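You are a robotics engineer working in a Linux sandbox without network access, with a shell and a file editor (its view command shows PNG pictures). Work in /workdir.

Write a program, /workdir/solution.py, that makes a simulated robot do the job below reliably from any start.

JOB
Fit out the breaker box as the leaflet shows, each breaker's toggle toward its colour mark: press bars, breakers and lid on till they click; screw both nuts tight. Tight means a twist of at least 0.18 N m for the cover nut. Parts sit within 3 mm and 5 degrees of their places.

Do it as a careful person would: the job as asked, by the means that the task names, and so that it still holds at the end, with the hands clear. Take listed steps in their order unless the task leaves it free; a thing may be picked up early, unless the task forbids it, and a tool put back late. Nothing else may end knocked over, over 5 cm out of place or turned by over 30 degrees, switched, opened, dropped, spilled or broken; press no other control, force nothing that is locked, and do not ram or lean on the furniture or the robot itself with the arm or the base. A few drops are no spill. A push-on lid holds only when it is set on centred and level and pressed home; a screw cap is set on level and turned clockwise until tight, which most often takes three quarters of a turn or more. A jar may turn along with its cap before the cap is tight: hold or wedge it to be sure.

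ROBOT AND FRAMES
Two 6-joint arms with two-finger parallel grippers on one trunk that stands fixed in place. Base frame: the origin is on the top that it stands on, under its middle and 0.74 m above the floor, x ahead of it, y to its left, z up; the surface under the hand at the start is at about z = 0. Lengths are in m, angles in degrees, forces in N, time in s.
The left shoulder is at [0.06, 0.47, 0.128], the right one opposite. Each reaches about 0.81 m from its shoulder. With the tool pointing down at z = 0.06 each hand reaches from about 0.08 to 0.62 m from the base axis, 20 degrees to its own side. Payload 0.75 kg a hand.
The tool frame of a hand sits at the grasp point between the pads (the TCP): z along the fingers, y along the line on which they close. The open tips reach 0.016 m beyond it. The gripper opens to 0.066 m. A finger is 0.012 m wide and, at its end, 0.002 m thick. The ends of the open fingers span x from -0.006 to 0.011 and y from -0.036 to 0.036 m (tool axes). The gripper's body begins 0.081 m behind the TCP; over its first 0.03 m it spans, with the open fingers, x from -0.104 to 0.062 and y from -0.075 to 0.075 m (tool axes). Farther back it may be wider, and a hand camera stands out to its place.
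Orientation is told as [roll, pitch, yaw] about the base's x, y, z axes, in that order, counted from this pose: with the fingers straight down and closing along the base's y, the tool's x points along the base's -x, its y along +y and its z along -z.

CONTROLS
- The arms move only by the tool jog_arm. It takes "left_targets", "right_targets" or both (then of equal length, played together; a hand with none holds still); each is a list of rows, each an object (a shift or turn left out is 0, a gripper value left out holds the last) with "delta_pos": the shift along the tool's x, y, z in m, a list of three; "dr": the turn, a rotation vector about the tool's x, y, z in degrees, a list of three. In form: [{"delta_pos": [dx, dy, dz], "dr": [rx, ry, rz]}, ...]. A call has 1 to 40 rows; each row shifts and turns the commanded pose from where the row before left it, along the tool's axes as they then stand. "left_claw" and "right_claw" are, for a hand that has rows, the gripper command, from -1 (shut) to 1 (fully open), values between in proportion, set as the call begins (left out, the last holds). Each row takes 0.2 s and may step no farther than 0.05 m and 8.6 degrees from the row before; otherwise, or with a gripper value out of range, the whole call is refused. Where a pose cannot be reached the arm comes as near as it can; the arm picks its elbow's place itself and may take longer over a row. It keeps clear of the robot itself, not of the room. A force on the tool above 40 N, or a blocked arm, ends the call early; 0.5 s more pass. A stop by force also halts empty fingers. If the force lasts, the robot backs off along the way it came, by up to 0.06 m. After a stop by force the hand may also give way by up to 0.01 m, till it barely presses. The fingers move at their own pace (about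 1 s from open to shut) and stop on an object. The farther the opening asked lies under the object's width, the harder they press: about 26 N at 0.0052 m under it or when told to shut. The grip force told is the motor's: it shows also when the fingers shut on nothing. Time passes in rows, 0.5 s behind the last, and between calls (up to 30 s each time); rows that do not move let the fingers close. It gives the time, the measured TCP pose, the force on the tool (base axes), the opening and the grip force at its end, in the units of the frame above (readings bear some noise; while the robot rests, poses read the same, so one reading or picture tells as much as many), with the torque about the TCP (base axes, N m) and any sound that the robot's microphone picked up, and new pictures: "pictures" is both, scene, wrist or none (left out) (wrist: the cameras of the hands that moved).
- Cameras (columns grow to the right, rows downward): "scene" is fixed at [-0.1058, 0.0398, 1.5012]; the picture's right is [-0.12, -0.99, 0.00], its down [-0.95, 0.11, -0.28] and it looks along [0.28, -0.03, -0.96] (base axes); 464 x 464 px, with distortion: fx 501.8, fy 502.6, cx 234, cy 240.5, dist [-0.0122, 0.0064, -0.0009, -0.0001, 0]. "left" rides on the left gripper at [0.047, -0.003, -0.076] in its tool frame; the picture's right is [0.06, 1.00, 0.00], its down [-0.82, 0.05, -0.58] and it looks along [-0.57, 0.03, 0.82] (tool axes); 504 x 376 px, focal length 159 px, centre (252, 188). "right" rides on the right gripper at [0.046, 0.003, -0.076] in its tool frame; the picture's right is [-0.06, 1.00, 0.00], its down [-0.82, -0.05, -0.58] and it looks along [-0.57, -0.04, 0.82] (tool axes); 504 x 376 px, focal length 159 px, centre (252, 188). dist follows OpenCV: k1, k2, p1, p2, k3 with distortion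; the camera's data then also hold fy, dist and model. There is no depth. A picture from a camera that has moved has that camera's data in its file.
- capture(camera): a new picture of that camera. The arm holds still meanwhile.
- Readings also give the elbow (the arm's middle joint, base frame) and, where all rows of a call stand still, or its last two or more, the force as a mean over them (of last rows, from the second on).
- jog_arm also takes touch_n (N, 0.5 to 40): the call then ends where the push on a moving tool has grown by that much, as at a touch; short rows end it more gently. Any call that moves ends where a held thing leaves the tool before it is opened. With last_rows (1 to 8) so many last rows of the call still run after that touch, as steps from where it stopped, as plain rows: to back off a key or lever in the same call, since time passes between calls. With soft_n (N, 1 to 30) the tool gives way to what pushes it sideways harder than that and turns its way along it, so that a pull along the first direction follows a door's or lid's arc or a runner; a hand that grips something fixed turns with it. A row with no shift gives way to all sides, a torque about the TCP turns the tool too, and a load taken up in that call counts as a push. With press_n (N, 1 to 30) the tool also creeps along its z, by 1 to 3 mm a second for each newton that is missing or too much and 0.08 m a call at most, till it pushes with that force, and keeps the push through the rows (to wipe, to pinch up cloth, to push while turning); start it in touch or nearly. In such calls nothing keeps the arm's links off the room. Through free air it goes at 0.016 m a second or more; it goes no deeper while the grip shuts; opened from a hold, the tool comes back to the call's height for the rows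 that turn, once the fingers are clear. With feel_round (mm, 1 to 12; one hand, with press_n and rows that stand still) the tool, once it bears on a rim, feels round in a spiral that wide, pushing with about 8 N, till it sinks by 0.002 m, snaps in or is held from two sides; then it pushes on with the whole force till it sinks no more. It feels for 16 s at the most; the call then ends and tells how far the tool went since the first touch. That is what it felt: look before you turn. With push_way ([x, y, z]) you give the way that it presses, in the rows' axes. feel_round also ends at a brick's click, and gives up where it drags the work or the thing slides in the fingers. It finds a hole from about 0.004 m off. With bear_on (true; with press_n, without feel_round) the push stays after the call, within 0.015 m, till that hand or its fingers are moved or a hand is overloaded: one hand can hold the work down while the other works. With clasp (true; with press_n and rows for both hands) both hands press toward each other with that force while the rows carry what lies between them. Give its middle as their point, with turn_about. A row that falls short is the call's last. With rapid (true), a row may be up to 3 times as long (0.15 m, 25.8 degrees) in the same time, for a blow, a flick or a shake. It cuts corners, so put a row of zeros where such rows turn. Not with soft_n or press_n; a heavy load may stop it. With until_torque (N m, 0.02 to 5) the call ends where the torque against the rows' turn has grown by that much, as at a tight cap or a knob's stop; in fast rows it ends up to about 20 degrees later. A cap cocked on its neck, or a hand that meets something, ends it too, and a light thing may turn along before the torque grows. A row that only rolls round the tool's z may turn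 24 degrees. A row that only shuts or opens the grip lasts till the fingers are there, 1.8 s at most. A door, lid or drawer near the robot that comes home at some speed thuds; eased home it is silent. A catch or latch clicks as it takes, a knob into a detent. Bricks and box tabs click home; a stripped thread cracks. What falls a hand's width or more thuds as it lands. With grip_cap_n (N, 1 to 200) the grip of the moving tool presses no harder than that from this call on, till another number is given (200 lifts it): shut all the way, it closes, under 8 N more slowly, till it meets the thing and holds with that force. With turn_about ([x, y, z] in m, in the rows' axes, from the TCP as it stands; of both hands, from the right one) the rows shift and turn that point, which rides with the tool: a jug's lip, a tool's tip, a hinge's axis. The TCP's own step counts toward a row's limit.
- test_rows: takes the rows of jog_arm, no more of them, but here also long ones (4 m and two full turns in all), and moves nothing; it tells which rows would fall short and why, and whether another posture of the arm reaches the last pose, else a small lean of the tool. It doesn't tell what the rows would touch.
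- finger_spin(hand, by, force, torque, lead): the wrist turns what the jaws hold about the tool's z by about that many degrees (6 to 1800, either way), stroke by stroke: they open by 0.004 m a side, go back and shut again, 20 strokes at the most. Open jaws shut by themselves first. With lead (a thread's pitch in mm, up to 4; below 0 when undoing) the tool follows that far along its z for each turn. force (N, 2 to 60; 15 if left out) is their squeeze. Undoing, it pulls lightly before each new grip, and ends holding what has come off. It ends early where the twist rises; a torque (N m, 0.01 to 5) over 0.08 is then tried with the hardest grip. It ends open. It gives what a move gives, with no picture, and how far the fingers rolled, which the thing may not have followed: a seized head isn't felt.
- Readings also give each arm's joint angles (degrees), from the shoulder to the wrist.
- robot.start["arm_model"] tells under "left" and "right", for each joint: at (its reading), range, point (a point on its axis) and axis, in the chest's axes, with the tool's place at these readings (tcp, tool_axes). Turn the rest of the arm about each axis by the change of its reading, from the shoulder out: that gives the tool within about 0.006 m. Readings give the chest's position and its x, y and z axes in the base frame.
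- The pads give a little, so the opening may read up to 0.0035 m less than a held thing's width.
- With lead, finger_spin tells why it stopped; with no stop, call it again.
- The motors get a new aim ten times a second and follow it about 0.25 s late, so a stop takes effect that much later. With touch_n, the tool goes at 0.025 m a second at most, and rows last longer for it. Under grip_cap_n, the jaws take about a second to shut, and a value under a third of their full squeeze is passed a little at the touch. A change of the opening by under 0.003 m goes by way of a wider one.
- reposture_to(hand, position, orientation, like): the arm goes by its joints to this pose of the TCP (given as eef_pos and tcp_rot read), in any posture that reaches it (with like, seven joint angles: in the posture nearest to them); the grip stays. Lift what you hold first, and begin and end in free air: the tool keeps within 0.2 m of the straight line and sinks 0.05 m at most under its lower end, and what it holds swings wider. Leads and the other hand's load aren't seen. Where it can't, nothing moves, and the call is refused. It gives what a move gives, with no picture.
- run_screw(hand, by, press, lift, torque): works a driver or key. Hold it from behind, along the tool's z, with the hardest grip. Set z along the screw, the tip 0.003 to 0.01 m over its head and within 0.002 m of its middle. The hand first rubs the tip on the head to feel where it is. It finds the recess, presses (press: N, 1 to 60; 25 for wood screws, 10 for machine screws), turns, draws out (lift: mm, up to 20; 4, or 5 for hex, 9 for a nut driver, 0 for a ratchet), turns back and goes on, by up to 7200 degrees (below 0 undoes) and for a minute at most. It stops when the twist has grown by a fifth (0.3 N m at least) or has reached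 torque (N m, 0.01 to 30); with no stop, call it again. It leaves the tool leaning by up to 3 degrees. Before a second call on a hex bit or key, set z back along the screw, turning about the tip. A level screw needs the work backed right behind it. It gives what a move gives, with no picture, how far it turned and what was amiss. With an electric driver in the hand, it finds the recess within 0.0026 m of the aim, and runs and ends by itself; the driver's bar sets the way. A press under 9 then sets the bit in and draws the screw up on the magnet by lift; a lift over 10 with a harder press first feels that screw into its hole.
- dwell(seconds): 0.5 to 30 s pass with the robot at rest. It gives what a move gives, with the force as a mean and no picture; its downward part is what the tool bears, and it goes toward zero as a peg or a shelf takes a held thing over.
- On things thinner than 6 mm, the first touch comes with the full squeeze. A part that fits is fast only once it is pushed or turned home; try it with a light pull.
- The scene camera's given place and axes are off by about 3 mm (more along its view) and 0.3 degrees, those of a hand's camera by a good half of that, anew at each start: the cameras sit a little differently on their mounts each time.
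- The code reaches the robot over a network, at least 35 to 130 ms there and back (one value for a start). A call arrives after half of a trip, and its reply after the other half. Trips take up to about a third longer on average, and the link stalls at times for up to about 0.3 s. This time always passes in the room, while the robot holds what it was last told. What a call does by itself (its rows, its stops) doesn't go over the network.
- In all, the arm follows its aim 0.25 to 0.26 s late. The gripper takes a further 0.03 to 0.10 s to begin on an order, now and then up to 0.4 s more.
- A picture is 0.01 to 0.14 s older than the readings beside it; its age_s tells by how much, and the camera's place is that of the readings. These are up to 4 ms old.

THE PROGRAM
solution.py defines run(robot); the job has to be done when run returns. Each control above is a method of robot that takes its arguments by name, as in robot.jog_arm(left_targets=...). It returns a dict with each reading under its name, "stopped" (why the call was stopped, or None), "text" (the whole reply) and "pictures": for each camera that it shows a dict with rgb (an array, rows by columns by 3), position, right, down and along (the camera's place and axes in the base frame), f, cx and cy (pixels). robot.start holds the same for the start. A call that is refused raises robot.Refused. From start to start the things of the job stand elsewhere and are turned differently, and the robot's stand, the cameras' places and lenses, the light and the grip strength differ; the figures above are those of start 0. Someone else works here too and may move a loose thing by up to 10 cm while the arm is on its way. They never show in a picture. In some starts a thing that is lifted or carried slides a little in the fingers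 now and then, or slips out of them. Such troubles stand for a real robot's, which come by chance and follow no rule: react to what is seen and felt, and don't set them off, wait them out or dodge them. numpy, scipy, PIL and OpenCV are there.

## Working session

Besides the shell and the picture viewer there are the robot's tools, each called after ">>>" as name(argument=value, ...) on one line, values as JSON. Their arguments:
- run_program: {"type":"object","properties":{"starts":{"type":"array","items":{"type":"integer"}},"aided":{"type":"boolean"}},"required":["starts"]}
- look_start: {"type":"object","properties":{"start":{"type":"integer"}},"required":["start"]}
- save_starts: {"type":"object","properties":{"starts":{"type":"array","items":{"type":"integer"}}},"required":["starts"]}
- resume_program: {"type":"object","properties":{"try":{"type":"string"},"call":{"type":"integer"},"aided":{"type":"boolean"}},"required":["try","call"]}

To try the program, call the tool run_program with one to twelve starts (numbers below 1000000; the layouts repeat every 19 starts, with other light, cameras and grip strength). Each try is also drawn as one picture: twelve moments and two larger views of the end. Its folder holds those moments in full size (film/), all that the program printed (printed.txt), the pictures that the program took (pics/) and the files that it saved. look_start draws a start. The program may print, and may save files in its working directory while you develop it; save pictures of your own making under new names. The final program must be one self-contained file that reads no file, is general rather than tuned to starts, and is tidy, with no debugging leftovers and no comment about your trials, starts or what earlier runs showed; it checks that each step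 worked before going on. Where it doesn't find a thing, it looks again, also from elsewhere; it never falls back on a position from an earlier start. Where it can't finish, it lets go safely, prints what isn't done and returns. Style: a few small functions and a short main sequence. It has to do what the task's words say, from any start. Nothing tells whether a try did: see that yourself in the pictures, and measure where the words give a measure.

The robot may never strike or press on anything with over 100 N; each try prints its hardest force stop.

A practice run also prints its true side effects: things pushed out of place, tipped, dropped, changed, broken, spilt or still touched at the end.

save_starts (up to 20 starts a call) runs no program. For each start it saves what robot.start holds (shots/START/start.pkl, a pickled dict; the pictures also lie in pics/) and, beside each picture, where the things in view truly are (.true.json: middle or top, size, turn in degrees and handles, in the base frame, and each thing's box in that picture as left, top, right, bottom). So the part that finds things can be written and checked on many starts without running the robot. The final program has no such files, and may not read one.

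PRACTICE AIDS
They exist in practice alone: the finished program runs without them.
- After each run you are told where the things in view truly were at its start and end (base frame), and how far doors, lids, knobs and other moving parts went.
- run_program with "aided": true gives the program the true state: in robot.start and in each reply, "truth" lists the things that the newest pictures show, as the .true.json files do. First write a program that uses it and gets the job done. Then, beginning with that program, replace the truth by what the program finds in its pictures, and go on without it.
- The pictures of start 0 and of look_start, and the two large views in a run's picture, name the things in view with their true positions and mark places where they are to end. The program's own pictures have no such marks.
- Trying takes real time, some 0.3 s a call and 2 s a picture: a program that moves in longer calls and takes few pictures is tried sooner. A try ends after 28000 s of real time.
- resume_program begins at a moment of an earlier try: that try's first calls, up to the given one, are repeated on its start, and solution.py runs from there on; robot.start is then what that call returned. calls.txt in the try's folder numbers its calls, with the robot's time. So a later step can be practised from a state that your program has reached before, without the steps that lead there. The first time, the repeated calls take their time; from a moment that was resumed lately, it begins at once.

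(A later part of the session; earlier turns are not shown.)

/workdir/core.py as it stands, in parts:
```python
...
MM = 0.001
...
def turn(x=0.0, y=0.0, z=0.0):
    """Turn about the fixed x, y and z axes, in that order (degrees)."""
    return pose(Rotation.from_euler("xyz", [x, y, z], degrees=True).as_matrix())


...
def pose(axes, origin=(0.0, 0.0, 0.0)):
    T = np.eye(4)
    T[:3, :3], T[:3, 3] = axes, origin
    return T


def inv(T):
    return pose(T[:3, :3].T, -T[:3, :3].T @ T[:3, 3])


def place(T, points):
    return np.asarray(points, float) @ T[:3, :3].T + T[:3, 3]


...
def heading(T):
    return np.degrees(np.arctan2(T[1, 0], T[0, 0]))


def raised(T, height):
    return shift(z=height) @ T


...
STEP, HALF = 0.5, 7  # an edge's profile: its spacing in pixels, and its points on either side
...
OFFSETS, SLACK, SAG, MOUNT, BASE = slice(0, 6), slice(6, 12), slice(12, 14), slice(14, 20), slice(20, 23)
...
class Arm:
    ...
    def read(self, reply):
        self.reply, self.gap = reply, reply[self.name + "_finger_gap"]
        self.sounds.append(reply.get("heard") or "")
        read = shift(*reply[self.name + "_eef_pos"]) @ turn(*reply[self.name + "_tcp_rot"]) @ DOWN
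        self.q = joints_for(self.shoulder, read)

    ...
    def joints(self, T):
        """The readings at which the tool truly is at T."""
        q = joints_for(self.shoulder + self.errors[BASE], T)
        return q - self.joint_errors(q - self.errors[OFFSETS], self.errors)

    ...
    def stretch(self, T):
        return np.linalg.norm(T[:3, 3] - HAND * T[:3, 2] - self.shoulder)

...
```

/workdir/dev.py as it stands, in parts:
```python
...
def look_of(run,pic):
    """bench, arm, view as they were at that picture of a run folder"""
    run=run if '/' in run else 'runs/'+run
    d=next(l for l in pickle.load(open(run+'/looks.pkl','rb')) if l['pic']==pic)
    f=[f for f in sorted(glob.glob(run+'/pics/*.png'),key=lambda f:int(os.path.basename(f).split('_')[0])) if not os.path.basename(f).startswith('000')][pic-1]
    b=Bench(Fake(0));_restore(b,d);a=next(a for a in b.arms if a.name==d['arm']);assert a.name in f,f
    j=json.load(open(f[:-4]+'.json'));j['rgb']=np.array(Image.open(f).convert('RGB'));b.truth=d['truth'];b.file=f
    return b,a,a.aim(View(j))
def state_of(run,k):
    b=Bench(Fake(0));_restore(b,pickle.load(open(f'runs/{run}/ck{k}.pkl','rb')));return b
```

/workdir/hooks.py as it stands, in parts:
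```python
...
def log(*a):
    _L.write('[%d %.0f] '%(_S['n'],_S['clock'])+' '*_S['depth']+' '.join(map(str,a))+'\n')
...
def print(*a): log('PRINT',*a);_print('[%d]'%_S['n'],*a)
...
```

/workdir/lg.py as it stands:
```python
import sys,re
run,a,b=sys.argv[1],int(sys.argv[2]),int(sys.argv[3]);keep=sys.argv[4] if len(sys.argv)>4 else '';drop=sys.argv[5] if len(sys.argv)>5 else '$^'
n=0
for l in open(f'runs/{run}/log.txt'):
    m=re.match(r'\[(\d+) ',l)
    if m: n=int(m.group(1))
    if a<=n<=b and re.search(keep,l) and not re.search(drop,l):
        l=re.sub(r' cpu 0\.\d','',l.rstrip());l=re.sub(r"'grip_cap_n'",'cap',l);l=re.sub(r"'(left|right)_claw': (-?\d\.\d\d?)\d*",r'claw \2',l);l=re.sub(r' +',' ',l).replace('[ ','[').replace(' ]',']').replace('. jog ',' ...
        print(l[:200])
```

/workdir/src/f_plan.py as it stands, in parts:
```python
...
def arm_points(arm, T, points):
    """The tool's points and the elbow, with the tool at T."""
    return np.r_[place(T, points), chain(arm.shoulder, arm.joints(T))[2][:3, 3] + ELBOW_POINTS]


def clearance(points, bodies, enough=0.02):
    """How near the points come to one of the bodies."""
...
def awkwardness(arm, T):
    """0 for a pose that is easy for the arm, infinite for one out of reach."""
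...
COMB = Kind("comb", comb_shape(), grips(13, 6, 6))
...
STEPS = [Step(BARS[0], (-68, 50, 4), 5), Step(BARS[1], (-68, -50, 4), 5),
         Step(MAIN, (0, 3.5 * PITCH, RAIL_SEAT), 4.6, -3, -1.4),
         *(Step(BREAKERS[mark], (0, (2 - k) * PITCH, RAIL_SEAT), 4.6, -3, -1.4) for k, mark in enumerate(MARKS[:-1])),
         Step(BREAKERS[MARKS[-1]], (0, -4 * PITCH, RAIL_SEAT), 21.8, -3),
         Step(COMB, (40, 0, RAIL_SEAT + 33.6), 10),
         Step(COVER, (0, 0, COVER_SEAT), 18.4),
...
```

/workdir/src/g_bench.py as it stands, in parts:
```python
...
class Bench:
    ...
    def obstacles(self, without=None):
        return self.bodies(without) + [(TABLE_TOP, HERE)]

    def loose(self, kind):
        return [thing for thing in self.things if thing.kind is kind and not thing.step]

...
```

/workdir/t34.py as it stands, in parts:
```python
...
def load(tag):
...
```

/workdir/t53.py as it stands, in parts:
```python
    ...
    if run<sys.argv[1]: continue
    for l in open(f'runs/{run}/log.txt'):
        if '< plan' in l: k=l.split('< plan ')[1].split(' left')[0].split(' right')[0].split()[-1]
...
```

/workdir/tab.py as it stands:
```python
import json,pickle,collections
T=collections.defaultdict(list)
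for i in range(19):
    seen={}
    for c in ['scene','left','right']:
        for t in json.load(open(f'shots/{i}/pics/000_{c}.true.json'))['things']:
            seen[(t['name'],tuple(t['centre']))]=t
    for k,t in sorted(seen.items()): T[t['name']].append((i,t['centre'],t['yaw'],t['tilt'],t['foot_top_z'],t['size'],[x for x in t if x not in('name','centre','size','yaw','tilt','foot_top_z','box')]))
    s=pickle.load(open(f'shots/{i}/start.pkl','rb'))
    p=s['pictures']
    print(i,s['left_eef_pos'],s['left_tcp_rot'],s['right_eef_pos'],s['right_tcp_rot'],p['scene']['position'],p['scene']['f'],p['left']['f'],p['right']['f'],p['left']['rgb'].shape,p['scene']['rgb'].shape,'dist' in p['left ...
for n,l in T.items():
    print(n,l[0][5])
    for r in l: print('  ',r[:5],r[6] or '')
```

View /workdir/runs/022_start34/film.png

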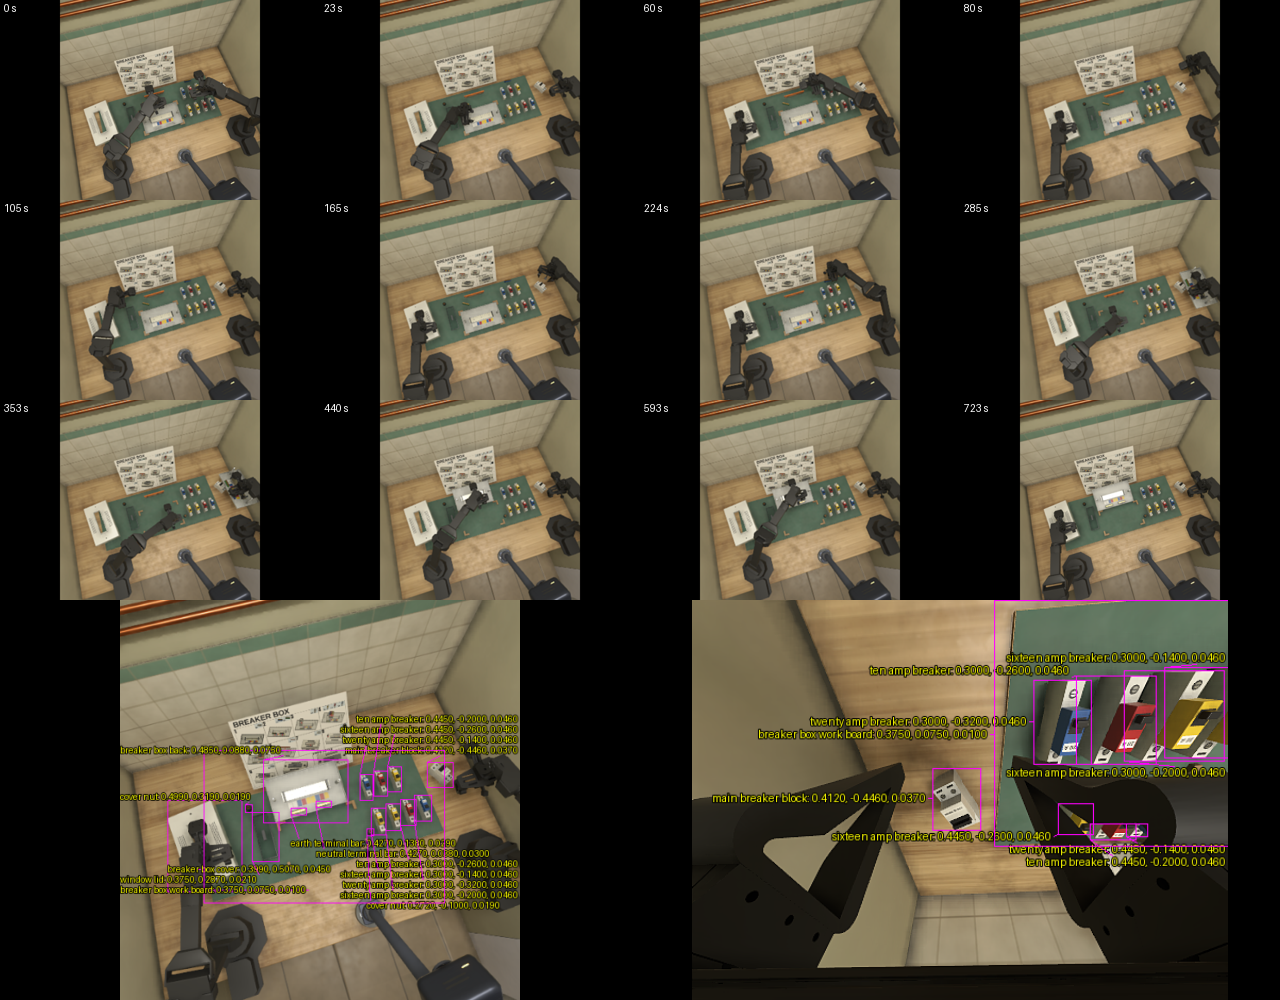

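```bash
cd /workdir && python3 lg.py 022_start34 60 125 | cut -c1-170; ls runs/022_start34/film
```

```text
[60 110] l 11 {claw 1.0} [242.7 419.9 147.5] F [6 0 0] Tz 0.01 gap 66.0
[61 110] look pic 29 left [240.7 422.7 146.9] yaw 90.3 tilt 0.3
[62 112] l 7 {claw 1.0} [243.5 529.6 151.4] F [-3 -2 -2] Tz 0.0 gap 66.0
[63 112] look pic 30 left [238.8 529.8 150.7] yaw 89.7 tilt 0.4
[64 115] l 11 {claw 1.0} [472.6 529.3 150.9] F [-8 -1 -3] Tz 0.01 gap 66.0
[65 115] look pic 31 left [468.7 529.6 149.9] yaw 90.1 tilt 0.3
[66 117] l 7 {claw 1.0} [474.4 641.2 150.7] F [-6 -4 -3] Tz -0.01 gap 66.0
[67 117] look pic 32 left [469.9 640.2 149.7] yaw 90.2 tilt 0.4
[68 120] l 11 {claw 1.0} [244 642.8 148.1] F [5 4 -0] Tz 0.05 gap 66.0
[69 120] look pic 33 left [238.8 640.2 147.4] yaw 89.9 tilt 0.6
[69 120] ident cover 0.72 [394.8 506.6 8.4] yaw 98.1 tilt 0.2
[69 120] ident cover 0.11 [344.1 440.6 12.3] yaw 8.1 tilt 0.3
[69 120] ident comb 0.66 [509.8 74.9 7.6] yaw 0.9 tilt 1.3
[69 120] ident yellow breaker 0.59 [298.2 -201.4 7.2] yaw 0.4 tilt 0.3
[69 120] ident yellow breaker 0.54 [442.2 -262.4 6.5] yaw 0.2 tilt 0.4
[69 120] ident yellow breaker 0.55 [299.6 -140.8 8.5] yaw 0.3 tilt 0.2
[69 120] ident red breaker 0.52 [442.2 -202.3 7] yaw 0.2 tilt 0.2
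[69 120] ident red breaker 0.57 [298.7 -261.4 6.8] yaw 0.7 tilt 0.3
[69 120] ident blue breaker 0.49 [297.4 -321.4 5.7] yaw 0.5 tilt 0.3
[69 120] ident blue breaker 0.55 [441.9 -142.2 6.2] yaw 0.1 tilt 0.4
[69 120] ident lid 0.43 [372.3 287.3 9.4] yaw 90.3 tilt 0.8
[69 120] ident lid 0.21 [396.9 287.7 10.3] yaw 89.9 tilt 1.9
[69 120] ident lid 0.18 [348.5 287.4 8.6] yaw 90.3 tilt 0.1
[69 120] ident lid 0.11 [413.8 287.2 7.6] yaw 90.4 tilt 1.5
[69 120] ident earth bar 0.36 [449.1 159.8 5.9] yaw 148.7 tilt 2.6
[69 120] ident neutral bar 0.22 [541.2 -220.2 5.9] yaw 177.2 tilt 2.2
[69 120] ident nut 0.53 [496.5 317.2 7.4] yaw 0.3 tilt 2.7
[69 120] ident nut 0.44 [270.5 -100.8 6.3] yaw 0.1 tilt 2.7
[69 120] ident nut 0.12 [402.9 -435.2 7.8] yaw 19.6 tilt 2.7
[69 120] < search ['main block'] cpu 58.0
[70 155] l 23 {claw 1.0} [397.7 625.6 137.6] F [-6 -2 -2] Tz -0.01 gap 66.0
[71 155] look pic 34 left [393.1 624.5 136.6] yaw -135.2 tilt 0.1
[72 158] l 10 {claw 1.0} [427.4 613.6 135.5] F [-7 -2 -2] Tz 0.03 gap 66.0
[73 158] look pic 35 left [422.9 612.8 134.6] yaw -90.1 tilt 0.4
[74 162] l 16 [291.5 437.3 168.1] F [7 -1 1] Tz 0.05 gap 66.0
[75 165] r 10 {claw 1.0} [435.1 -444.4 136.2] F [-7 -0 -2] Tz -0.01 gap 66.0
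[76 165] look pic 36 right [430.1 -445.7 133.1] yaw 135.2 tilt 0.3
[77 167] r 10 {claw 1.0} [464.3 -432.2 138.3] F [-8 -1 -2] Tz 0.02 gap 66.0
[78 167] look pic 37 right [459.6 -433.3 135.2] yaw 90.0 tilt 0.3
[78 167] ident main block 0.59 [405.5 -447.2 -4.4] yaw -153.6 tilt 0.8
[78 167] < search [] cpu 8.3
[78 167] < take_stock missing []
 STOCK cover [394.8 506.6 9.5] yaw 98.1 tilt 0.2 | true-est [4.1 0.3 -0.8] yaw -82 tilt 0
 STOCK comb [509.8 74.9 7.6] yaw 0.9 tilt 1.3 | true-est [0.1 0.3 3.9] yaw 0 tilt 0
 STOCK yellow breaker [298.2 -201.4 9.3] yaw 0.4 tilt 0.3 | true-est [1.6 1.4 0.1] yaw 0 tilt 0
 STOCK yellow breaker [299.6 -140.8 9.2] yaw 0.3 tilt 0.2 | true-est [0.2 0.9 0.2] yaw 0 tilt 0
 STOCK yellow breaker [442.2 -262.4 9.3] yaw 0.2 tilt 0.4 | true-est [2.5 2.4 0] yaw 0 tilt 0
 STOCK red breaker [298.7 -261.4 9.1] yaw 0.7 tilt 0.3 | true-est [1.2 1.6 0.3] yaw 0 tilt 0
 STOCK red breaker [442.2 -202.3 9.1] yaw 0.2 tilt 0.2 | true-est [2.8 2.1 0.3] yaw 0 tilt 0
 STOCK blue breaker [441.9 -142.2 9.1] yaw 0.1 tilt 0.4 | true-est [3.1 1.9 0.2] yaw 0 tilt 0
 STOCK blue breaker [297.4 -321.4 9.2] yaw 0.5 tilt 0.3 | true-est [2.4 1.3 0.1] yaw 0 tilt 0
 STOCK lid [372.3 287.3 10.2] yaw 90.3 tilt 0.8 | true-est [2.6 -0.2 -0.5] yaw 90 tilt 0
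 STOCK earth bar [449.1 159.8 10] yaw 148.7 tilt 2.6 | true-est [2.4 -0.8 -0.7] yaw 148 tilt 0
 STOCK neutral bar [541.2 -220.2 9.6] yaw 177.2 tilt 2.2 | true-est [2.2 2 -0.4] yaw -3 tilt 0
 STOCK nut [496.5 317.2 9.7] yaw 0.3 tilt 2.7 | true-est [2.4 2.2 0.3] yaw -86 tilt 0
 STOCK nut [270.5 -100.8 9.7] yaw 0.1 tilt 2.7 | true-est [1.6 0.4 0.3] yaw -111 tilt 0
 STOCK main block [405.5 -447.2 0.6] yaw -153.6 tilt 0.8 | true-est [6.1 0.9 -0.3] yaw -154 tilt 0 cpu 67.1
[78 167] ==== STEP 0 earth bar open 0 cpu 71
[78 167] < plan earth bar left cost 1.9 lean 0 w 12 final True from [449.1 159.8 10] yaw -31.3 tilt 2.6 to [245.6 125.1 13] yaw -179.7 tilt 0.0
[78 167] > pick_up
[79 180] r 16 [294.1 -436.7 171.6] F [8 -0 1] Tz -0.06 gap 66.0
[80 184] l 16 {claw -0.27} [452.4 161.1 86.7] F [1 -1 3] Tz -0.03 gap 23.4
[81 184] look pic 38 left [452 163.7 85.7] yaw -121.7 tilt 2.4
[81 184] refit earth bar 0.45 (0.45) [1.6 0.1 -1.6] [0.3 -2.6 -0.7] | true-est [1.4 -0.8 0.9] yaw 148 tilt 0
[82 186] l 1 [452.1 160.2 84.7] F [9 -6 -0] Tz -0.01 gap 23.4
[83 187] l 3 [452.9 160.5 59.5] F [2 -2 3] Tz 0.01 gap 23.4
[83 187] < settle True [-0.6 -0.6 1.6] [0.1 -0.1 -0.3]
[84 187] look pic 39 left [452.4 163 58.4] yaw -122.3 tilt 0.2
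[84 187] refit earth bar 0.39 (0.39) [-0.1 0.3 -0.3] [0 -0 0.2] | true-est [1.5 -1.1 1.2] yaw 148 tilt 0
[85 189] l 5 [453.7 160.9 39.7] F [2 -1 3] Tz -0.03 gap 23.4
[86 190] l 2 [453.2 161.5 35] F [1 -0 3] Tz -0.04 gap 23.4
[87 192] l 3 {claw -1.0} [453.2 162.1 33.2] F [-2 1 4] Tz 0.02 gap 10.9
[88 194] l 8 [453.2 162 80.6] F [0 0 -4] Tz 0.02 gap 10.9
[89 194] look pic 40 left [452.8 164.6 79.5] yaw -121.3 tilt 0.2
[89 194] < check_hold m-0.05 slid 0.3 far 0.35 | true-est [1.6 -1.6 1.6] yaw 149 tilt 0
[89 194] < pick_up True
[89 194] > insert
[90 201] l 29 [243.1 119 73] F [0 -1 2] Tz 0.02 gap 10.9
[90 201] > take_aim
[91 201] look pic 41 left [245.1 121.6 72.1] yaw 89.9 tilt 0.8
[91 201] sight True 0.59 n782 [0 0.1 0.2] [-0 -0 0]
[91 201] < check_hold m0.04 slid 0.0 far 0.35 | true-est [1.7 0.5 0.8] yaw 0 tilt 1
[92 202] l 1 [243.4 119.1 69.8] F [-2 5 0] Tz -0.05 gap 10.9
[93 203] l 1 [243.7 117.8 69.6] F [-2 6 1] Tz -0.04 gap 10.9
[93 203] < settle True [0.1 0.2 0.6] [0 -0.3 -0]
[94 204] l 3 [242.6 118.8 51] F [1 -1 3] Tz -0.06 gap 10.9
[94 204] > take_aim
[95 204] look pic 42 left [244.4 121.5 50.2] yaw 90.2 tilt 0.5
[95 204] sight True 0.57 n794 [-0.2 -0.4 -0.1] [-0 -0 -0]
[95 204] < check_hold m0.12 slid 0.0 far 0.35 | true-est [1.7 0.2 0.9] yaw 0 tilt 1
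[96 206] l 2 [243.4 117.5 43.5] F [-2 3 1] Tz -0.01 gap 10.9
[97 206] l 1 [243.7 117.1 43.5] F [0 -1 2] Tz -0.07 gap 10.9
[98 207] l 1 [244.4 118.6 42.4] F [1 -2 0] Tz 0.01 gap 10.9
[99 208] l 1 [244.4 118.6 42.3] F [2 -1 0] Tz -0.02 gap 10.9
[100 209] l 1 [244.4 118.6 42.3] F [-1 4 -1] Tz -0.02 gap 10.9
[100 209] < settle False [0.4 0.6 -3.9] [0.2 0 -0.1]
[101 210] l 5 [243.6 118.2 36.8] F [1 -0 13] Tz -0.09 gap 10.9 HEARD snap
[101 210] < sink h 0.0 off [-0.5 0.2 -0.9] [0.1 0 0]
[101 210] > let_go
[102 213] l 3 {claw -0.48} [243.8 117.8 36.6] F [3 -4 1] Tz -0.03 gap 16.8
[103 214] l 5 [243.4 117.8 72.5] F [1 -0 -4] Tz -0.02 gap 16.8
[103 214] < insert None
[103 214] ==== STEP 1 neutral bar open 0 cpu 73
[103 214] < plan neutral bar right cost 1.9 lean 0 w 12 final True from [541.2 -220.2 9.6] yaw 177.2 tilt 2.2 to [246.2 25.1 13] yaw 0.3 tilt 0.0
[103 214] > pick_up
[104 219] l 18 [289.3 437 168.3] F [6 -1 0] Tz -0.04 gap 16.8
[105 224] r 18 {claw -0.27} [542.5 -224 89.5] F [1 1 3] Tz 0.02 gap 23.8
[106 224] look pic 43 right [540.4 -224.4 87.2] yaw 87.2 tilt 2.3
[106 224] refit neutral bar 0.48 (0.48) [-0.9 1.1 -4] [1 1.9 0.6] | true-est [2.6 1.1 3.7] yaw -3 tilt 0
[107 225] r 1 [542.1 -223.5 88.5] F [-11 -6 -1] Tz -0.04 gap 23.8
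[108 226] r 3 [542.8 -223.6 56.6] F [1 0 2] Tz 0.05 gap 23.8
[108 226] < settle True [0.1 -0.6 0] [-0 0.1 -0.2]
[109 226] look pic 44 right [540.3 -224.1 54.1] yaw 87.6 tilt 0.1
[109 226] refit neutral bar 0.46 (0.46) [-0.8 -0 -0.9] [-0 -0 -0.1] | true-est [3.5 1.1 4.6] yaw -3 tilt 0
[110 228] r 4 [542.1 -223.5 37.1] F [2 1 2] Tz 0.01 gap 23.8
[111 229] r 2 [541.4 -222.5 32.5] F [1 -0 3] Tz -0.06 gap 23.8
[112 231] r 3 {claw -1.0} [540.9 -222.3 30.5] F [-4 -3 4] Tz 0.01 gap 10.9
[113 233] r 8 [540.4 -223.2 76.6] F [1 1 -4] Tz -0.06 gap 10.9
[114 233] look pic 45 right [538.1 -223.7 74.1] yaw 88.0 tilt 0.6
[114 233] < check_hold m-0.05 slid 0.7 far 0.41 | true-est [2.7 1.4 5] yaw -2 tilt 0
[114 233] < pick_up True
[114 233] > insert
[115 241] r 34 [245.1 27.6 74.7] F [0 1 2] Tz 0.02 gap 10.9
[115 241] > take_aim
[116 241] look pic 46 right [246.1 27.9 72.2] yaw -89.2 tilt 0.6
[116 241] sight True 0.58 n891 [0.5 -0.6 -1] [-0.2 -0 0]
[116 241] < check_hold m0.04 slid 0.0 far 0.36 | true-est [0.4 0.1 0.7] yaw -180 tilt 1
[117 242] r 1 [245.6 29 70.4] F [-5 -12 -1] Tz 0.02 gap 10.9
[117 242] < settle True [0.7 -0.7 -1.3] [-0.6 -0.4 0.2]
[118 243] r 3 [244.7 28.7 50.6] F [1 1 2] Tz 0.02 gap 10.9
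[118 243] > take_aim
[119 243] look pic 47 right [246 28.3 47.2] yaw -89.7 tilt 0.7
[119 243] sight True 0.54 n883 [0.4 -0.2 -0.3] [0 -0 -0]
[119 243] < check_hold m0.12 slid 0.0 far 0.32 | true-est [0.7 0.4 1] yaw -180 tilt 1
[120 244] r 1 [244.1 29.3 46.4] F [0 2 3] Tz 0.04 gap 10.9
[121 245] r 1 [245.3 30.2 45] F [-5 -11 0] Tz -0.03 gap 10.9
[122 246] r 1 [245.5 30.6 44.9] F [-1 -3 1] Tz -0.04 gap 10.9
[123 247] r 1 [245.1 29.2 44.6] F [5 11 -1] Tz 0.03 gap 10.9
[124 248] r 1 [245 29.5 45.4] F [-0 -2 -5] Tz 0.01 gap 10.9
[124 248] < settle False [0.3 -0.7 -3.6] [-0 0.3 -0.1]
[125 249] r 5 [244.2 30.2 40.4] F [2 4 11] Tz 0.02 gap 10.9
00_0s.png
01_23s.png
02_60s.png
03_80s.png
04_105s.png
05_165s.png
06_224s.png
07_285s.png
08_353s.png
09_440s.png
10_593s.png
11_723s.png
```

```bash
cd /workdir && grep -c "sight False" runs/0{18,19,20,21,22}_*/log.txt; cat > t60.py <<'E'
from dev import *
import re
for run in sorted(glob.glob('runs/02[0-2]_*')):
    L=pickle.load(open(run+'/looks.pkl','rb'));log=open(run+'/log.txt').read()
    parts=re.split(r'==== STEP ',log)
    for k in (0,1):
        if len(parts)<=k+1: continue
        p=parts[k+1];pics=[int(x) for x in re.findall(r'take_aim\s*\n.*look pic (\d+)',p)]
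        if not pics: continue
        d=next(l for l in L if l['pic']==pics[-1]);a=next(a for a in d['arms'] if a['name']==d['arm'])
        tip=place(inv(a['hold']),MM*np.array([[11,0,16],[-1,0,16]]))[:,2].min()*1e3
        print(run[5:],k,d['arm'],'tip %.1f'%tip,'sinks',re.findall(r'sink h (\S+)',p),[re.sub(' +',' ',x) for x in re.findall(r'sink h \S+ off (\[.*?\])',p)][-3:],'press',len(re.findall('> press',p)),re.findall(r'check_hold.*true-est (\[.*?\])',p)[-1])
E
python3 t60.py
```

```text
runs/018_start19/log.txt:0
runs/018_start21/log.txt:3
runs/019_start24/log.txt:0
runs/019_start28/log.txt:0
runs/019_start31/log.txt:0
runs/019_start36/log.txt:0
runs/020_start20/log.txt:0
runs/020_start25/log.txt:0
runs/020_start28/log.txt:1
runs/020_start36/log.txt:0
runs/021_start20/log.txt:0
runs/021_start25/log.txt:0
runs/021_start29/log.txt:1
runs/021_start30/log.txt:0
runs/022_start20/log.txt:0
runs/022_start27/log.txt:1
runs/022_start33/log.txt:0
runs/022_start34/log.txt:9
020_start20 0 right tip 9.2 sinks ['0.0'] ['[-0.5 0.5 0.7]'] press 0 [ 4.1  0.4 -1. ]
020_start20 1 right tip 5.8 sinks ['0.0'] ['[ 0. 0.9 -0.4]'] press 0 [ 3.8 -0.2  0.7]
020_start25 0 left tip 7.1 sinks ['0.0'] ['[-0.1 -0.4 0. ]'] press 0 [0.2 0.8 0.2]
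020_start25 1 left tip 8.8 sinks ['0.0'] ['[-0.2 -0.4 -0.6]'] press 0 [-0.4  0.7  0.7]
020_start28 0 right tip 6.2 sinks ['3.0', '3.7', '3.1', '4.8', '3.4', '3.5', '2.8', '0.0'] ['[1.1 0.6 3.5]', '[ 0.5 -1.4 2.8]', '[ 1.2 -0.2 0.8]'] press 0 [ 5.3  4.9 -0.7]
020_start28 1 right tip 10.2 sinks ['0.0'] ['[ 0.5 -0.3 1.7]'] press 0 [ 5.4  3.3 -0.9]
020_start36 0 left tip 8.6 sinks ['0.8', '0.7', '0.0'] ['[1.3 0.2 0.8]', '[ 1. -1.4 0.7]', '[-0.2 -0.4 -2.5]'] press 0 [-1.8 -7.7  1.8]
020_start36 1 left tip 7.0 sinks ['0.0'] ['[ 0.1 -0.6 -0.4]'] press 0 [-2.5 -7.9  0.4]
021_start20 0 right tip 7.6 sinks ['0.0'] ['[-0.2 0.3 0.5]'] press 0 [ 3.9 -0.1  0.2]
021_start20 1 right tip 6.5 sinks ['2.4', '2.4', '2.4'] ['[-0.5 0.8 -0.3]', '[-0.5 0.1 0.1]', '[-0.9 -0.1 0. ]'] press 2 [4.2 0.5 1.2]
021_start25 0 left tip 8.2 sinks ['0.0'] ['[-0.2 -0.1 -0.2]'] press 0 [0.2 0.4 0.6]
021_start25 1 left tip 7.2 sinks ['2.4', '5.0', '0.0'] ['[ 0.1 -0.1 -0.1]', '[ 0.9 -3.8 5. ]', '[-0.3 -0.4 -0.2]'] press 1 [0.1 1.9 1.3]
021_start29 0 right tip 7.7 sinks ['0.0'] ['[-0. 0.1 1.1]'] press 0 [ 2.9  0.3 -0.6]
021_start29 1 left tip 8.0 sinks ['0.0'] ['[0.2 0.3 0.7]'] press 0 [ 2.  -0.2  0.1]
021_start30 0 left tip 5.9 sinks ['2.4', '2.4', '2.4'] ['[0.2 0.3 0.6]', '[ 0.3 -0.7 0.6]', '[-0.2 -0.2 0.5]'] press 1 [-2.5 -2.7  1.1]
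021_start30 1 left tip 7.9 sinks ['4.7', '0.0'] ['[ 0.9 -1.2 4.7]', '[0. 0.7 0.4]'] press 0 [-1.5 -3.  -0.6]
022_start20 0 right tip 9.2 sinks ['0.0'] ['[-0.8 0.1 0.3]'] press 0 [4.  0.2 0.5]
022_start20 1 right tip 14.4 sinks ['0.0'] ['[-0.2 0.5 -0.9]'] press 0 [ 3.4 -0.8  0.2]
022_start27 0 left tip 10.3 sinks ['0.0'] ['[-0.6 0.1 1.1]'] press 0 [ 4.1 -4.3 -1. ]
022_start27 1 left tip 9.5 sinks ['0.0'] ['[ 0. -1. 0.2]'] press 0 [ 3.4 -4.1 -0.8]
022_start33 0 right tip 8.4 sinks ['0.0'] ['[ 0.2 -0. -0.1]'] press 0 [3.5 0.7 0.5]
022_start33 1 right tip 6.4 sinks ['0.0'] ['[ 0.3 -0.3 0.4]'] press 1 [ 3.9  1.6 -0.4]
022_start34 0 left tip 7.8 sinks ['0.0'] ['[-0.5 0.2 -0.9]'] press 0 [1.7 0.2 0.9]
022_start34 1 right tip 7.7 sinks ['2.4', '2.4', '2.4'] ['[-0.7 0.4 -0.2]', '[-0.2 0.6 0.1]', '[-1.2 -0.4 0. ]'] press 6 [0.7 0.1 1.6]
```

```bash
cd /workdir && cat t31.py; cat > t61.py <<'E'
from dev import *
b=state_of('022_start33',10)
th=b.loose(COMB)[0];print(th.pose[:3,3],heading(th.pose),b.box[:3,3])
step=STEPS[10];goal=b.box@step.seat
for arm in b.arms:
  print(arm.name,arm.errors[BASE]*1e3)
  for g in COMB.grips:
    for P in (th.pose,th.pose@turn(z=180)):
        T=P@g.tool
        s=arm.stretch(T)
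        if s<.61 and T[2,2]<-.5:
            print(arm.name,'lean %.0f'%np.degrees(np.arccos(-T[2,2])),'stretch %.3f rise %.3f'%(s,arm.stretch(raised(T,.035))),'awk %.1f'%awkwardness(arm,T),'room %.1f'%(1e3*clearance(arm_points(arm,T,g.taking),b.obstacles(th))),np.degrees(arm.joints(T)).round())
E
python3 t61.py; grep -h "plan comb" runs/0{18,19,20,21,22}_*/log.txt | cut -c1-170
```

```text
exec(open('dev.py').read())
for n in map(int,sys.argv[1:]):
    t0=time.time();b=Bench(Fake(n));tr=truth_of(n);c=[t for t in tr if t['name']=='busbar comb'][0]['centre'];fixed_for(b,shift(c[0]-.195,c[1],.009))
    b.things=[Thing(NAMES[t['name']],tpose(t)) for t in tr if t['name'] in NAMES];o=[];worst=[]
    def sim(arm,T,tag):
        P=b.route(arm,T);pts=hand_points(arm.gap)
        if arm.load: pts=np.r_[pts,place(arm.hold,arm.load.kind.points)]
        room=min(clearance(arm_points(arm,p,pts),b.bodies(arm.load)) for p in P);aw=max(awkwardness(arm,p) for p in P)
        if room<.004 or aw==np.inf: worst.append('%s room %.0f aw %.0f h %.2f'%(tag,room*1e3,aw,max(p[2,3] for p in P)))
        arm.q=arm.joints(T)
    for a in b.arms: a.q=a.joints(parking_pose(a))
    for st in STEPS:
        goal=b.box@st.seat
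        try:
            for k in range(4):
                m=plan(b,st.kind,goal);a=m.arm;lean=np.degrees(np.arccos(-m.grip.tool[2,2]))
                o.append('%s:%s%.0f/%.1f%s'%(st.kind.name[:3],a.name[0],lean,m.cost,'' if m.final else '(via %.2f %.2f)'%tuple(m.end[:2,3])))
                for x in b.arms:
                    if x is not a: sim(x,parking_pose(x),'park')
                a.gap=m.grip.opening;sim(a,a.within_reach(raised(m.start@m.grip.tool,.05)),st.kind.name+' to');a.gap=m.grip.width
                a.load,a.hold=m.thing,inv(m.grip.tool);sim(a,raised(m.end@m.grip.tool,st.kind.shape.high[2]+.012 if m.final else .03),st.kind.name+' carry');a.load=None;m.thing.pose=m.end
                if m.final: m.thing.step=st;break
        except Mishap as e: o.append('!!'+str(e))
    print(n,' '.join(o),'%.0fs'%(time.time()-t0),worst,flush=True)
[ 0.51 -0.03  0.01] -0.4327046866068507 [ 0.31 -0.03  0.01]
left [-5.73  1.62  0.25]
left lean 51 stretch 0.561 rise 0.564 awk 0.1 room 0.4 [-37.  55. -37. -52.  52.  84.]
left lean 46 stretch 0.569 rise 0.573 awk 0.4 room 0.4 [-38.  56. -41. -44.  55.  76.]
left lean 41 stretch 0.579 rise 0.584 awk 0.9 room 0.4 [-39.  57. -47. -36.  59.  68.]
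left lean 36 stretch 0.589 rise 0.595 awk 1.7 room 0.4 [-40.  61. -56. -29.  65.  62.]
left lean 31 stretch 0.600 rise 0.606 awk inf room 0.4 [-41.  69. -75. -22.  77.  54.]
left lean 26 stretch 0.606 rise 0.612 awk inf room 0.4 [ -42.   71.  -78.  -18.   81. -128.]
left lean 31 stretch 0.595 rise 0.600 awk inf room 0.4 [ -40.   63.  -62.  -23.   71. -122.]
left lean 36 stretch 0.584 rise 0.589 awk 1.3 room 0.4 [ -39.   59.  -51.  -30.   63. -116.]
left lean 41 stretch 0.574 rise 0.579 awk 0.6 room 0.4 [ -38.   56.  -44.  -37.   57. -109.]
left lean 46 stretch 0.565 rise 0.569 awk 0.3 room 0.4 [ -37.   55.  -39.  -45.   54. -102.]
left lean 51 stretch 0.557 rise 0.560 awk 0.1 room 0.4 [-36.  54. -35. -53.  51. -94.]
right [-8.37 -6.79 -0.77]
right lean 49 stretch 0.533 rise 0.537 awk 0.0 room 0.4 [ 34.  49. -26.  49.  52. -87.]
right lean 44 stretch 0.541 rise 0.546 awk 0.0 room 0.4 [ 35.  49. -29.  41.  54. -79.]
right lean 39 stretch 0.550 rise 0.556 awk 0.0 room 0.5 [ 37.  50. -34.  33.  57. -71.]
right lean 34 stretch 0.561 rise 0.566 awk 0.1 room 0.5 [ 38.  52. -39.  26.  61. -65.]
right lean 29 stretch 0.571 rise 0.578 awk 0.5 room 0.5 [ 39.  54. -46.  19.  66. -59.]
right lean 24 stretch 0.583 rise 0.590 awk 1.2 room 0.5 [ 40.  58. -55.  14.  74. -54.]
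right lean 19 stretch 0.595 rise 0.602 awk inf room 0.5 [ 42.  68. -75.   9.  86. -49.]
right lean 14 stretch 0.607 rise 0.614 awk inf room 0.5 [ 43.  69. -78.   5.  91. -47.]
right lean 14 stretch 0.601 rise 0.608 awk inf room 0.5 [ 42.  69. -78.   5.  91. 132.]
right lean 19 stretch 0.589 rise 0.596 awk inf room 0.5 [ 41.  61. -62.   9.  80. 128.]
right lean 24 stretch 0.577 rise 0.584 awk 0.8 room 0.5 [ 40.  56. -50.  14.  71. 124.]
right lean 29 stretch 0.566 rise 0.572 awk 0.3 room 0.5 [ 38.  53. -43.  20.  65. 119.]
right lean 34 stretch 0.556 rise 0.561 awk 0.0 room 0.5 [ 37.  51. -37.  26.  60. 113.]
right lean 39 stretch 0.546 rise 0.551 awk 0.0 room 0.5 [ 36.  50. -32.  34.  56. 107.]
right lean 44 stretch 0.537 rise 0.541 awk 0.0 room 0.4 [ 35.  49. -28.  42.  53.  99.]
right lean 49 stretch 0.529 rise 0.533 awk 0.0 room 0.4 [ 34.  48. -24.  50.  51.  91.]
right lean 59 stretch 0.519 rise 0.521 awk inf room 0.4 [  32.   49.  -20.   66.   51. -103.]
right lean 59 stretch 0.517 rise 0.518 awk inf room -9.3 [ 32.  49. -19.  67.  51.  76.]
[328 502] < plan comb right cost 7.7 lean 20 w 6 final True from [462.  -21.4   8.6] yaw -179.6 tilt 0.0 to [306.5 -21.5  50. ] yaw -179.5 tilt 0.0 cpu 1.3
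[322 480] < plan comb left cost 19.5 lean 25 w 6 final True from [514.2  23.9   8.1] yaw 0.1 tilt 1.8 to [357.5  22.4  50. ] yaw -0.1 tilt 0.0 cpu 1.4
[614 873] < plan comb left cost 6.8 lean 5 w 6 final True from [455.4  75.    8.7] yaw -0.3 tilt 0.3 to [300.7  74.9  50. ] yaw 179.9 tilt 0.0 cpu 1.1
[330 532] < plan comb right cost 3.2 lean 20 w 6 final True from [454.8 -26.4  11.8] yaw 179.9 tilt 0.1 to [299.2 -27.9  50. ] yaw 179.9 tilt 0.0 cpu 0.1
[331 512] < plan comb left cost 15.6 lean 25 w 6 final True from [509.7  20.6   8.1] yaw 0.1 tilt 0.9 to [353.5  21.2  50. ] yaw 0.1 tilt 0.0 cpu 1.3
[376 558] < plan comb right cost 3.8 lean 15 w 6 final True from [454.7 -27.1  10.5] yaw -179.9 tilt 0.1 to [299.2 -27.9  50. ] yaw 179.9 tilt 0.0 cpu 0.1
[461 766] < plan comb left cost 25.5 lean 15 w 6 final True from [513.1  83.3   7.6] yaw 0.4 tilt 0.6 to [356.9  83.4  50. ] yaw 0.0 tilt 0.0 cpu 1.0
[462 707] < plan comb right cost 13.5 lean 20 w 6 final True from [506.5 -78.3   8. ] yaw 179.7 tilt 0.0 to [351.1 -75.3  50. ] yaw 179.8 tilt 0.0 cpu 1.0
[363 576] < plan comb left cost 7.1 lean 10 w 6 final True from [459.3  74.6   8.8] yaw 0.0 tilt 1.5 to [304.7  74.1  50. ] yaw 180.0 tilt 0.0 cpu 1.0
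[370 586] < plan comb left cost 5.4 lean 20 w 6 final True from [458.1  25.2   9.2] yaw 0.3 tilt 0.0 to [302.4  25.3  50. ] yaw 0.3 tilt 0.0 cpu 0.1
[388 584] < plan comb left cost 15.5 lean 25 w 6 final True from [514.2  30.4   8.2] yaw 0.5 tilt 1.9 to [357.2  28.1  50. ] yaw 0.1 tilt 0.0 cpu 1.1
[336 552] < plan comb right cost 15.2 lean 20 w 6 final True from [506.1 -78.1   7.9] yaw 179.8 tilt 0.0 to [351.1 -75.3  50. ] yaw 179.8 tilt 0.0 cpu 1.3
[369 553] < plan comb left cost 5.6 lean 5 w 6 final True from [455.6  81.3   8.9] yaw 0.3 tilt 1.2 to [301.2  80.2  50. ] yaw -179.6 tilt 0.0 cpu 0.1
```

```bash
cd /workdir && cat src/a_geom.py; python3 tab.py 2>/dev/null | head -30 | cut -c1-200
```

```text
import collections
import contextlib
import itertools
import re

import cv2
import numpy as np
from scipy.ndimage import gaussian_filter
from scipy.spatial.transform import Rotation

MM = 0.001
UP = np.array([0.0, 0.0, 1.0])
HERE = np.eye(4)


# ---------------------------------------------------------------- poses (4 x 4 matrices)

def turn(x=0.0, y=0.0, z=0.0):
    """Turn about the fixed x, y and z axes, in that order (degrees)."""
    return pose(Rotation.from_euler("xyz", [x, y, z], degrees=True).as_matrix())


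def shift(x=0.0, y=0.0, z=0.0):
    return pose(np.eye(3), [x, y, z])


def pose(axes, origin=(0.0, 0.0, 0.0)):
    T = np.eye(4)
    T[:3, :3], T[:3, 3] = axes, origin
    return T


def inv(T):
    return pose(T[:3, :3].T, -T[:3, :3].T @ T[:3, 3])


def place(T, points):
    return np.asarray(points, float) @ T[:3, :3].T + T[:3, 3]


def nudged(T, step):
    """T shifted by step[:3] and turned about its own origin by step[3:] (outer axes, radians)."""
    return pose(Rotation.from_rotvec(step[3:]).as_matrix() @ T[:3, :3], T[:3, 3] + step[:3])


def step_between(A, B):
    """The step that nudges A into B."""
    return np.r_[B[:3, 3] - A[:3, 3], Rotation.from_matrix(B[:3, :3] @ A[:3, :3].T).as_rotvec()]


def apart(A, B):
    """Distance (m) and angle (degrees) between two poses."""
    step = step_between(A, B)
    return np.linalg.norm(step[:3]), np.degrees(np.linalg.norm(step[3:]))


def heading(T):
    return np.degrees(np.arctan2(T[1, 0], T[0, 0]))


def raised(T, height):
    return shift(z=height) @ T


def unit(v):
    return v / np.maximum(np.linalg.norm(v, axis=-1, keepdims=True), 1e-12)


DOWN = turn(y=180)  # the tool with its fingers straight down, closing along y


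# ---------------------------------------------------------------- arm kinematics

def spin(axis, angle):
    c, s = np.cos(angle), np.sin(angle)
    i, j = (axis + 1) % 3, (axis + 2) % 3
    T = np.eye(4)
    T[i, i], T[i, j], T[j, i], T[j, j] = c, -s, s, c
    return T


UPPER_ARM, FOREARM, HAND = (0.06, 0.3), 0.3, 0.1997
JOINT_AXES = (2, 1, 1, 0, 1, 0)
LINKS = (shift(), shift(), shift(UPPER_ARM[0], 0, UPPER_ARM[1]), shift(), shift(FOREARM), shift())
FLANGE = shift(HAND) @ turn(y=90)
JOINT_RANGE = np.radians([[-170, -100, -76, -170, -100, -170], [170, 67, 84, 170, 122, 170]])


def chain(shoulder, q):
    """The frames of the six joints and, last, of the tool."""
    T, frames = shift(*shoulder), []
    for link, axis, angle in zip(LINKS, JOINT_AXES, q):
        T = T @ link @ spin(axis, angle)
        frames.append(T)
    return frames + [T @ FLANGE]


def jacobian(shoulder, q):
    frames = chain(shoulder, q)
    axes = np.array([T[:3, axis] for T, axis in zip(frames, JOINT_AXES)])
    levers = frames[-1][:3, 3] - np.array([T[:3, 3] for T in frames[:-1]])
    return np.c_[np.cross(axes, levers), axes].T


def joints_for(shoulder, T):
    """Joint angles for a tool pose; a pose out of reach gives the stretched arm."""
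    wrist = T[:3, 3] - HAND * T[:3, 2] - shoulder
    out, upper = np.hypot(*wrist[:2]), np.hypot(*UPPER_ARM)
    span, offset = np.linalg.norm(wrist), np.arctan2(*UPPER_ARM)
    bend = np.arccos(np.clip((span ** 2 - upper ** 2 - FOREARM ** 2) / (2 * upper * FOREARM), -1, 1))
    lead = np.arctan2(FOREARM * np.sin(bend), upper + FOREARM * np.cos(bend))
    q = [np.arctan2(wrist[1], wrist[0]), np.arctan2(out, wrist[2]) - lead - offset, bend + offset - np.pi / 2]
    R = (spin(2, q[0]) @ spin(1, q[1] + q[2])).T[:3, :3] @ T[:3, :3] @ FLANGE[:3, :3].T
    return np.r_[q, np.arctan2(R[1, 0], -R[2, 0]), np.arccos(np.clip(R[0, 0], -1, 1)), np.arctan2(R[0, 1], R[0, 2])]
0 [0.3965, 0.4694, 0.2431] [0.1, 0.7, 0.0] [0.2984, -0.3581, 0.2482] [-0.3, 0.3, 0.1] [-0.1058  0.0398  1.5012] 501.8 159.0 159.0 (376, 504, 3) (464, 464, 3) False [0.06, 0.47, -0.048] [0.06, -0.47, -
1 [0.3957, 0.4704, 0.2043] [-0.1, 0.5, 0.0] [0.2722, -0.2264, 0.31] [-0.3, 0.4, 0.1] [ 0.0614 -0.4004  1.1638] 459.5 159.0 159.0 (376, 504, 3) (464, 464, 3) False [0.06, 0.47, -0.048] [0.06, -0.47, -0
2 [0.341, 0.0975, 0.2208] [0.7, 0.5, 0.0] [0.3659, -0.2028, 0.2223] [-0.3, 0.4, 0.2] [-0.2104  0.033   1.4271] 536.5 159.0 159.0 (376, 504, 3) (464, 464, 3) False [0.06, 0.47, -0.048] [0.06, -0.47, -0
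3 [0.3465, 0.0742, 0.2202] [0.7, 0.5, 0.0] [0.3202, -0.1509, 0.2225] [-0.5, 0.4, 0.1] [0.1115 0.0497 1.1722] 377.0 159.0 159.0 (376, 504, 3) (464, 464, 3) False [0.06, 0.47, -0.048] [0.06, -0.47, -0.0
4 [0.3119, 0.1689, 0.2648] [0.6, 0.4, 0.0] [0.3285, -0.1322, 0.2215] [-0.6, 0.5, 0.1] [ 0.0062 -0.1667  1.1767] 461.4 159.0 159.0 (376, 504, 3) (464, 464, 3) False [0.06, 0.47, -0.048] [0.06, -0.47, -
5 [0.3425, 0.0903, 0.2207] [0.6, 0.4, -0.1] [0.2858, -0.2099, 0.3139] [-0.5, 0.3, 0.0] [-0.0902  0.0018  0.655 ] 198.1 159.0 159.0 (376, 504, 3) (464, 464, 3) False [0.06, 0.47, -0.048] [0.06, -0.47, 
6 [0.3243, 0.1441, 0.2556] [0.6, 0.4, 0.0] [0.3965, -0.4705, 0.2515] [0.1, 0.6, 0.1] [0.0343 0.264  1.2439] 359.0 159.0 159.0 (376, 504, 3) (464, 464, 3) False [0.06, 0.47, -0.048] [0.06, -0.47, -0.04
7 [0.3442, 0.085, 0.2209] [0.7, 0.4, -0.1] [0.3521, -0.2255, 0.2227] [-0.3, 0.4, 0.1] [-0.0897  0.0085  0.6561] 220.3 159.0 159.0 (376, 504, 3) (464, 464, 3) False [0.06, 0.47, -0.048] [0.06, -0.47, -
8 [0.3127, 0.166, 0.247] [0.4, 0.5, -0.1] [0.3264, -0.1371, 0.2212] [-0.6, 0.4, 0.1] [-0.124   0.2095  1.4545] 479.8 159.0 159.0 (376, 504, 3) (464, 464, 3) False [0.06, 0.47, -0.048] [0.06, -0.47, -0
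9 [0.2905, -0.0023, 0.2195] [0.8, 0.4, -0.1] [0.2837, -0.3077, 0.3514] [-0.3, 0.3, 0.1] [-0.2299 -0.1161  1.4159] 615.4 159.0 159.0 (376, 504, 3) (464, 464, 3) False [0.06, 0.47, -0.048] [0.06, -0.47,
10 [0.3418, 0.0941, 0.2559] [0.6, 0.4, -0.2] [0.3458, -0.2352, 0.2612] [-0.4, 0.5, 0.1] [0.0215 0.1137 1.1745] 356.8 159.0 159.0 (376, 504, 3) (464, 464, 3) False [0.06, 0.47, -0.048] [0.06, -0.47, -0
11 [0.3432, 0.0875, 0.2211] [0.6, 0.4, -0.1] [0.3307, -0.2562, 0.2846] [-0.4, 0.4, 0.1] [-0.2895 -0.4924  0.8   ] 564.8 159.0 159.0 (376, 504, 3) (464, 464, 3) False [0.06, 0.47, -0.048] [0.06, -0.47,
12 [0.2899, 0.0072, 0.2202] [0.7, 0.4, -0.1] [0.3003, -0.2908, 0.2771] [-0.2, 0.6, 0.0] [-0.0847  0.0164  0.6643] 223.7 159.0 159.0 (376, 504, 3) (464, 464, 3) False [0.06, 0.47, -0.048] [0.06, -0.47,
13 [0.3375, 0.108, 0.2215] [0.6, 0.4, 0.0] [0.3468, -0.2339, 0.2225] [-0.3, 0.5, 0.1] [-0.1356 -0.4006  1.0277] 487.9 159.0 159.0 (376, 504, 3) (464, 464, 3) False [0.06, 0.47, -0.048] [0.06, -0.47, -
14 [0.3489, 0.0608, 0.2203] [0.7, 0.5, -0.1] [0.2785, -0.2198, 0.3083] [-0.5, 0.2, 0.0] [-0.052  -0.3858  1.5082] 626.7 159.0 159.0 (376, 504, 3) (464, 464, 3) False [0.06, 0.47, -0.048] [0.06, -0.47,
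15 [0.3447, 0.0835, 0.2208] [0.6, 0.3, 0.1] [0.298, -0.1909, 0.2825] [-0.4, 0.4, 0.0] [-0.1171  0.283   1.5178] 488.3 159.0 159.0 (376, 504, 3) (464, 464, 3) False [0.06, 0.47, -0.048] [0.06, -0.47, -
16 [0.3963, 0.4694, 0.2521] [0.1, 0.5, -0.1] [0.4117, -0.3909, 0.2567] [-0.2, 0.5, 0.0] [-0.22   -0.6163  1.2659] 626.7 159.0 159.0 (376, 504, 3) (464, 464, 3) False [0.06, 0.47, -0.048] [0.06, -0.47,
17 [0.3698, 0.1955, 0.2213] [0.5, 0.6, -0.1] [0.2743, -0.0942, 0.2735] [-0.6, 0.3, 0.0] [0.0769 0.3447 1.1764] 366.8 159.0 159.0 (376, 504, 3) (464, 464, 3) False [0.06, 0.47, -0.048] [0.06, -0.47, -0
18 [0.336, 0.1128, 0.2219] [0.5, 0.4, 0.0] [0.3614, -0.2107, 0.2222] [-0.5, 0.4, 0.1] [-0.1632  0.5567  0.9   ] 365.0 159.0 159.0 (376, 504, 3) (464, 464, 3) False [0.06, 0.47, -0.048] [0.06, -0.47, -
breaker box back [0.29, 0.17, 0.086]
   (0, [0.265, -0.025, 0.052], -90.0, 0, [0.009, 0.095]) 
   (1, [0.315, -0.075, 0.052], -90.0, 0, [0.009, 0.095]) 
   (2, [0.315, 0.025, 0.052], -90.0, 0, [0.009, 0.095]) 
   (3, [0.315, 0.025, 0.052], -90.0, 0, [0.009, 0.095]) 
   (4, [0.265, 0.075, 0.052], -90.0, 0, [0.009, 0.095]) 
   (6, [0.265, 0.075, 0.052], -90.0, 0, [0.009, 0.095]) 
   (7, [0.315, 0.025, 0.052], -90.0, 0, [0.009, 0.095]) 
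   (8, [0.265, 0.075, 0.052], -90.0, 0, [0.009, 0.095]) 
   (9, [0.265, -0.025, 0.052], -90.0, 0, [0.009, 0.095]) 
   (11, [0.315, 0.025, 0.052], -90.0, 0, [0.009, 0.095]) 
```

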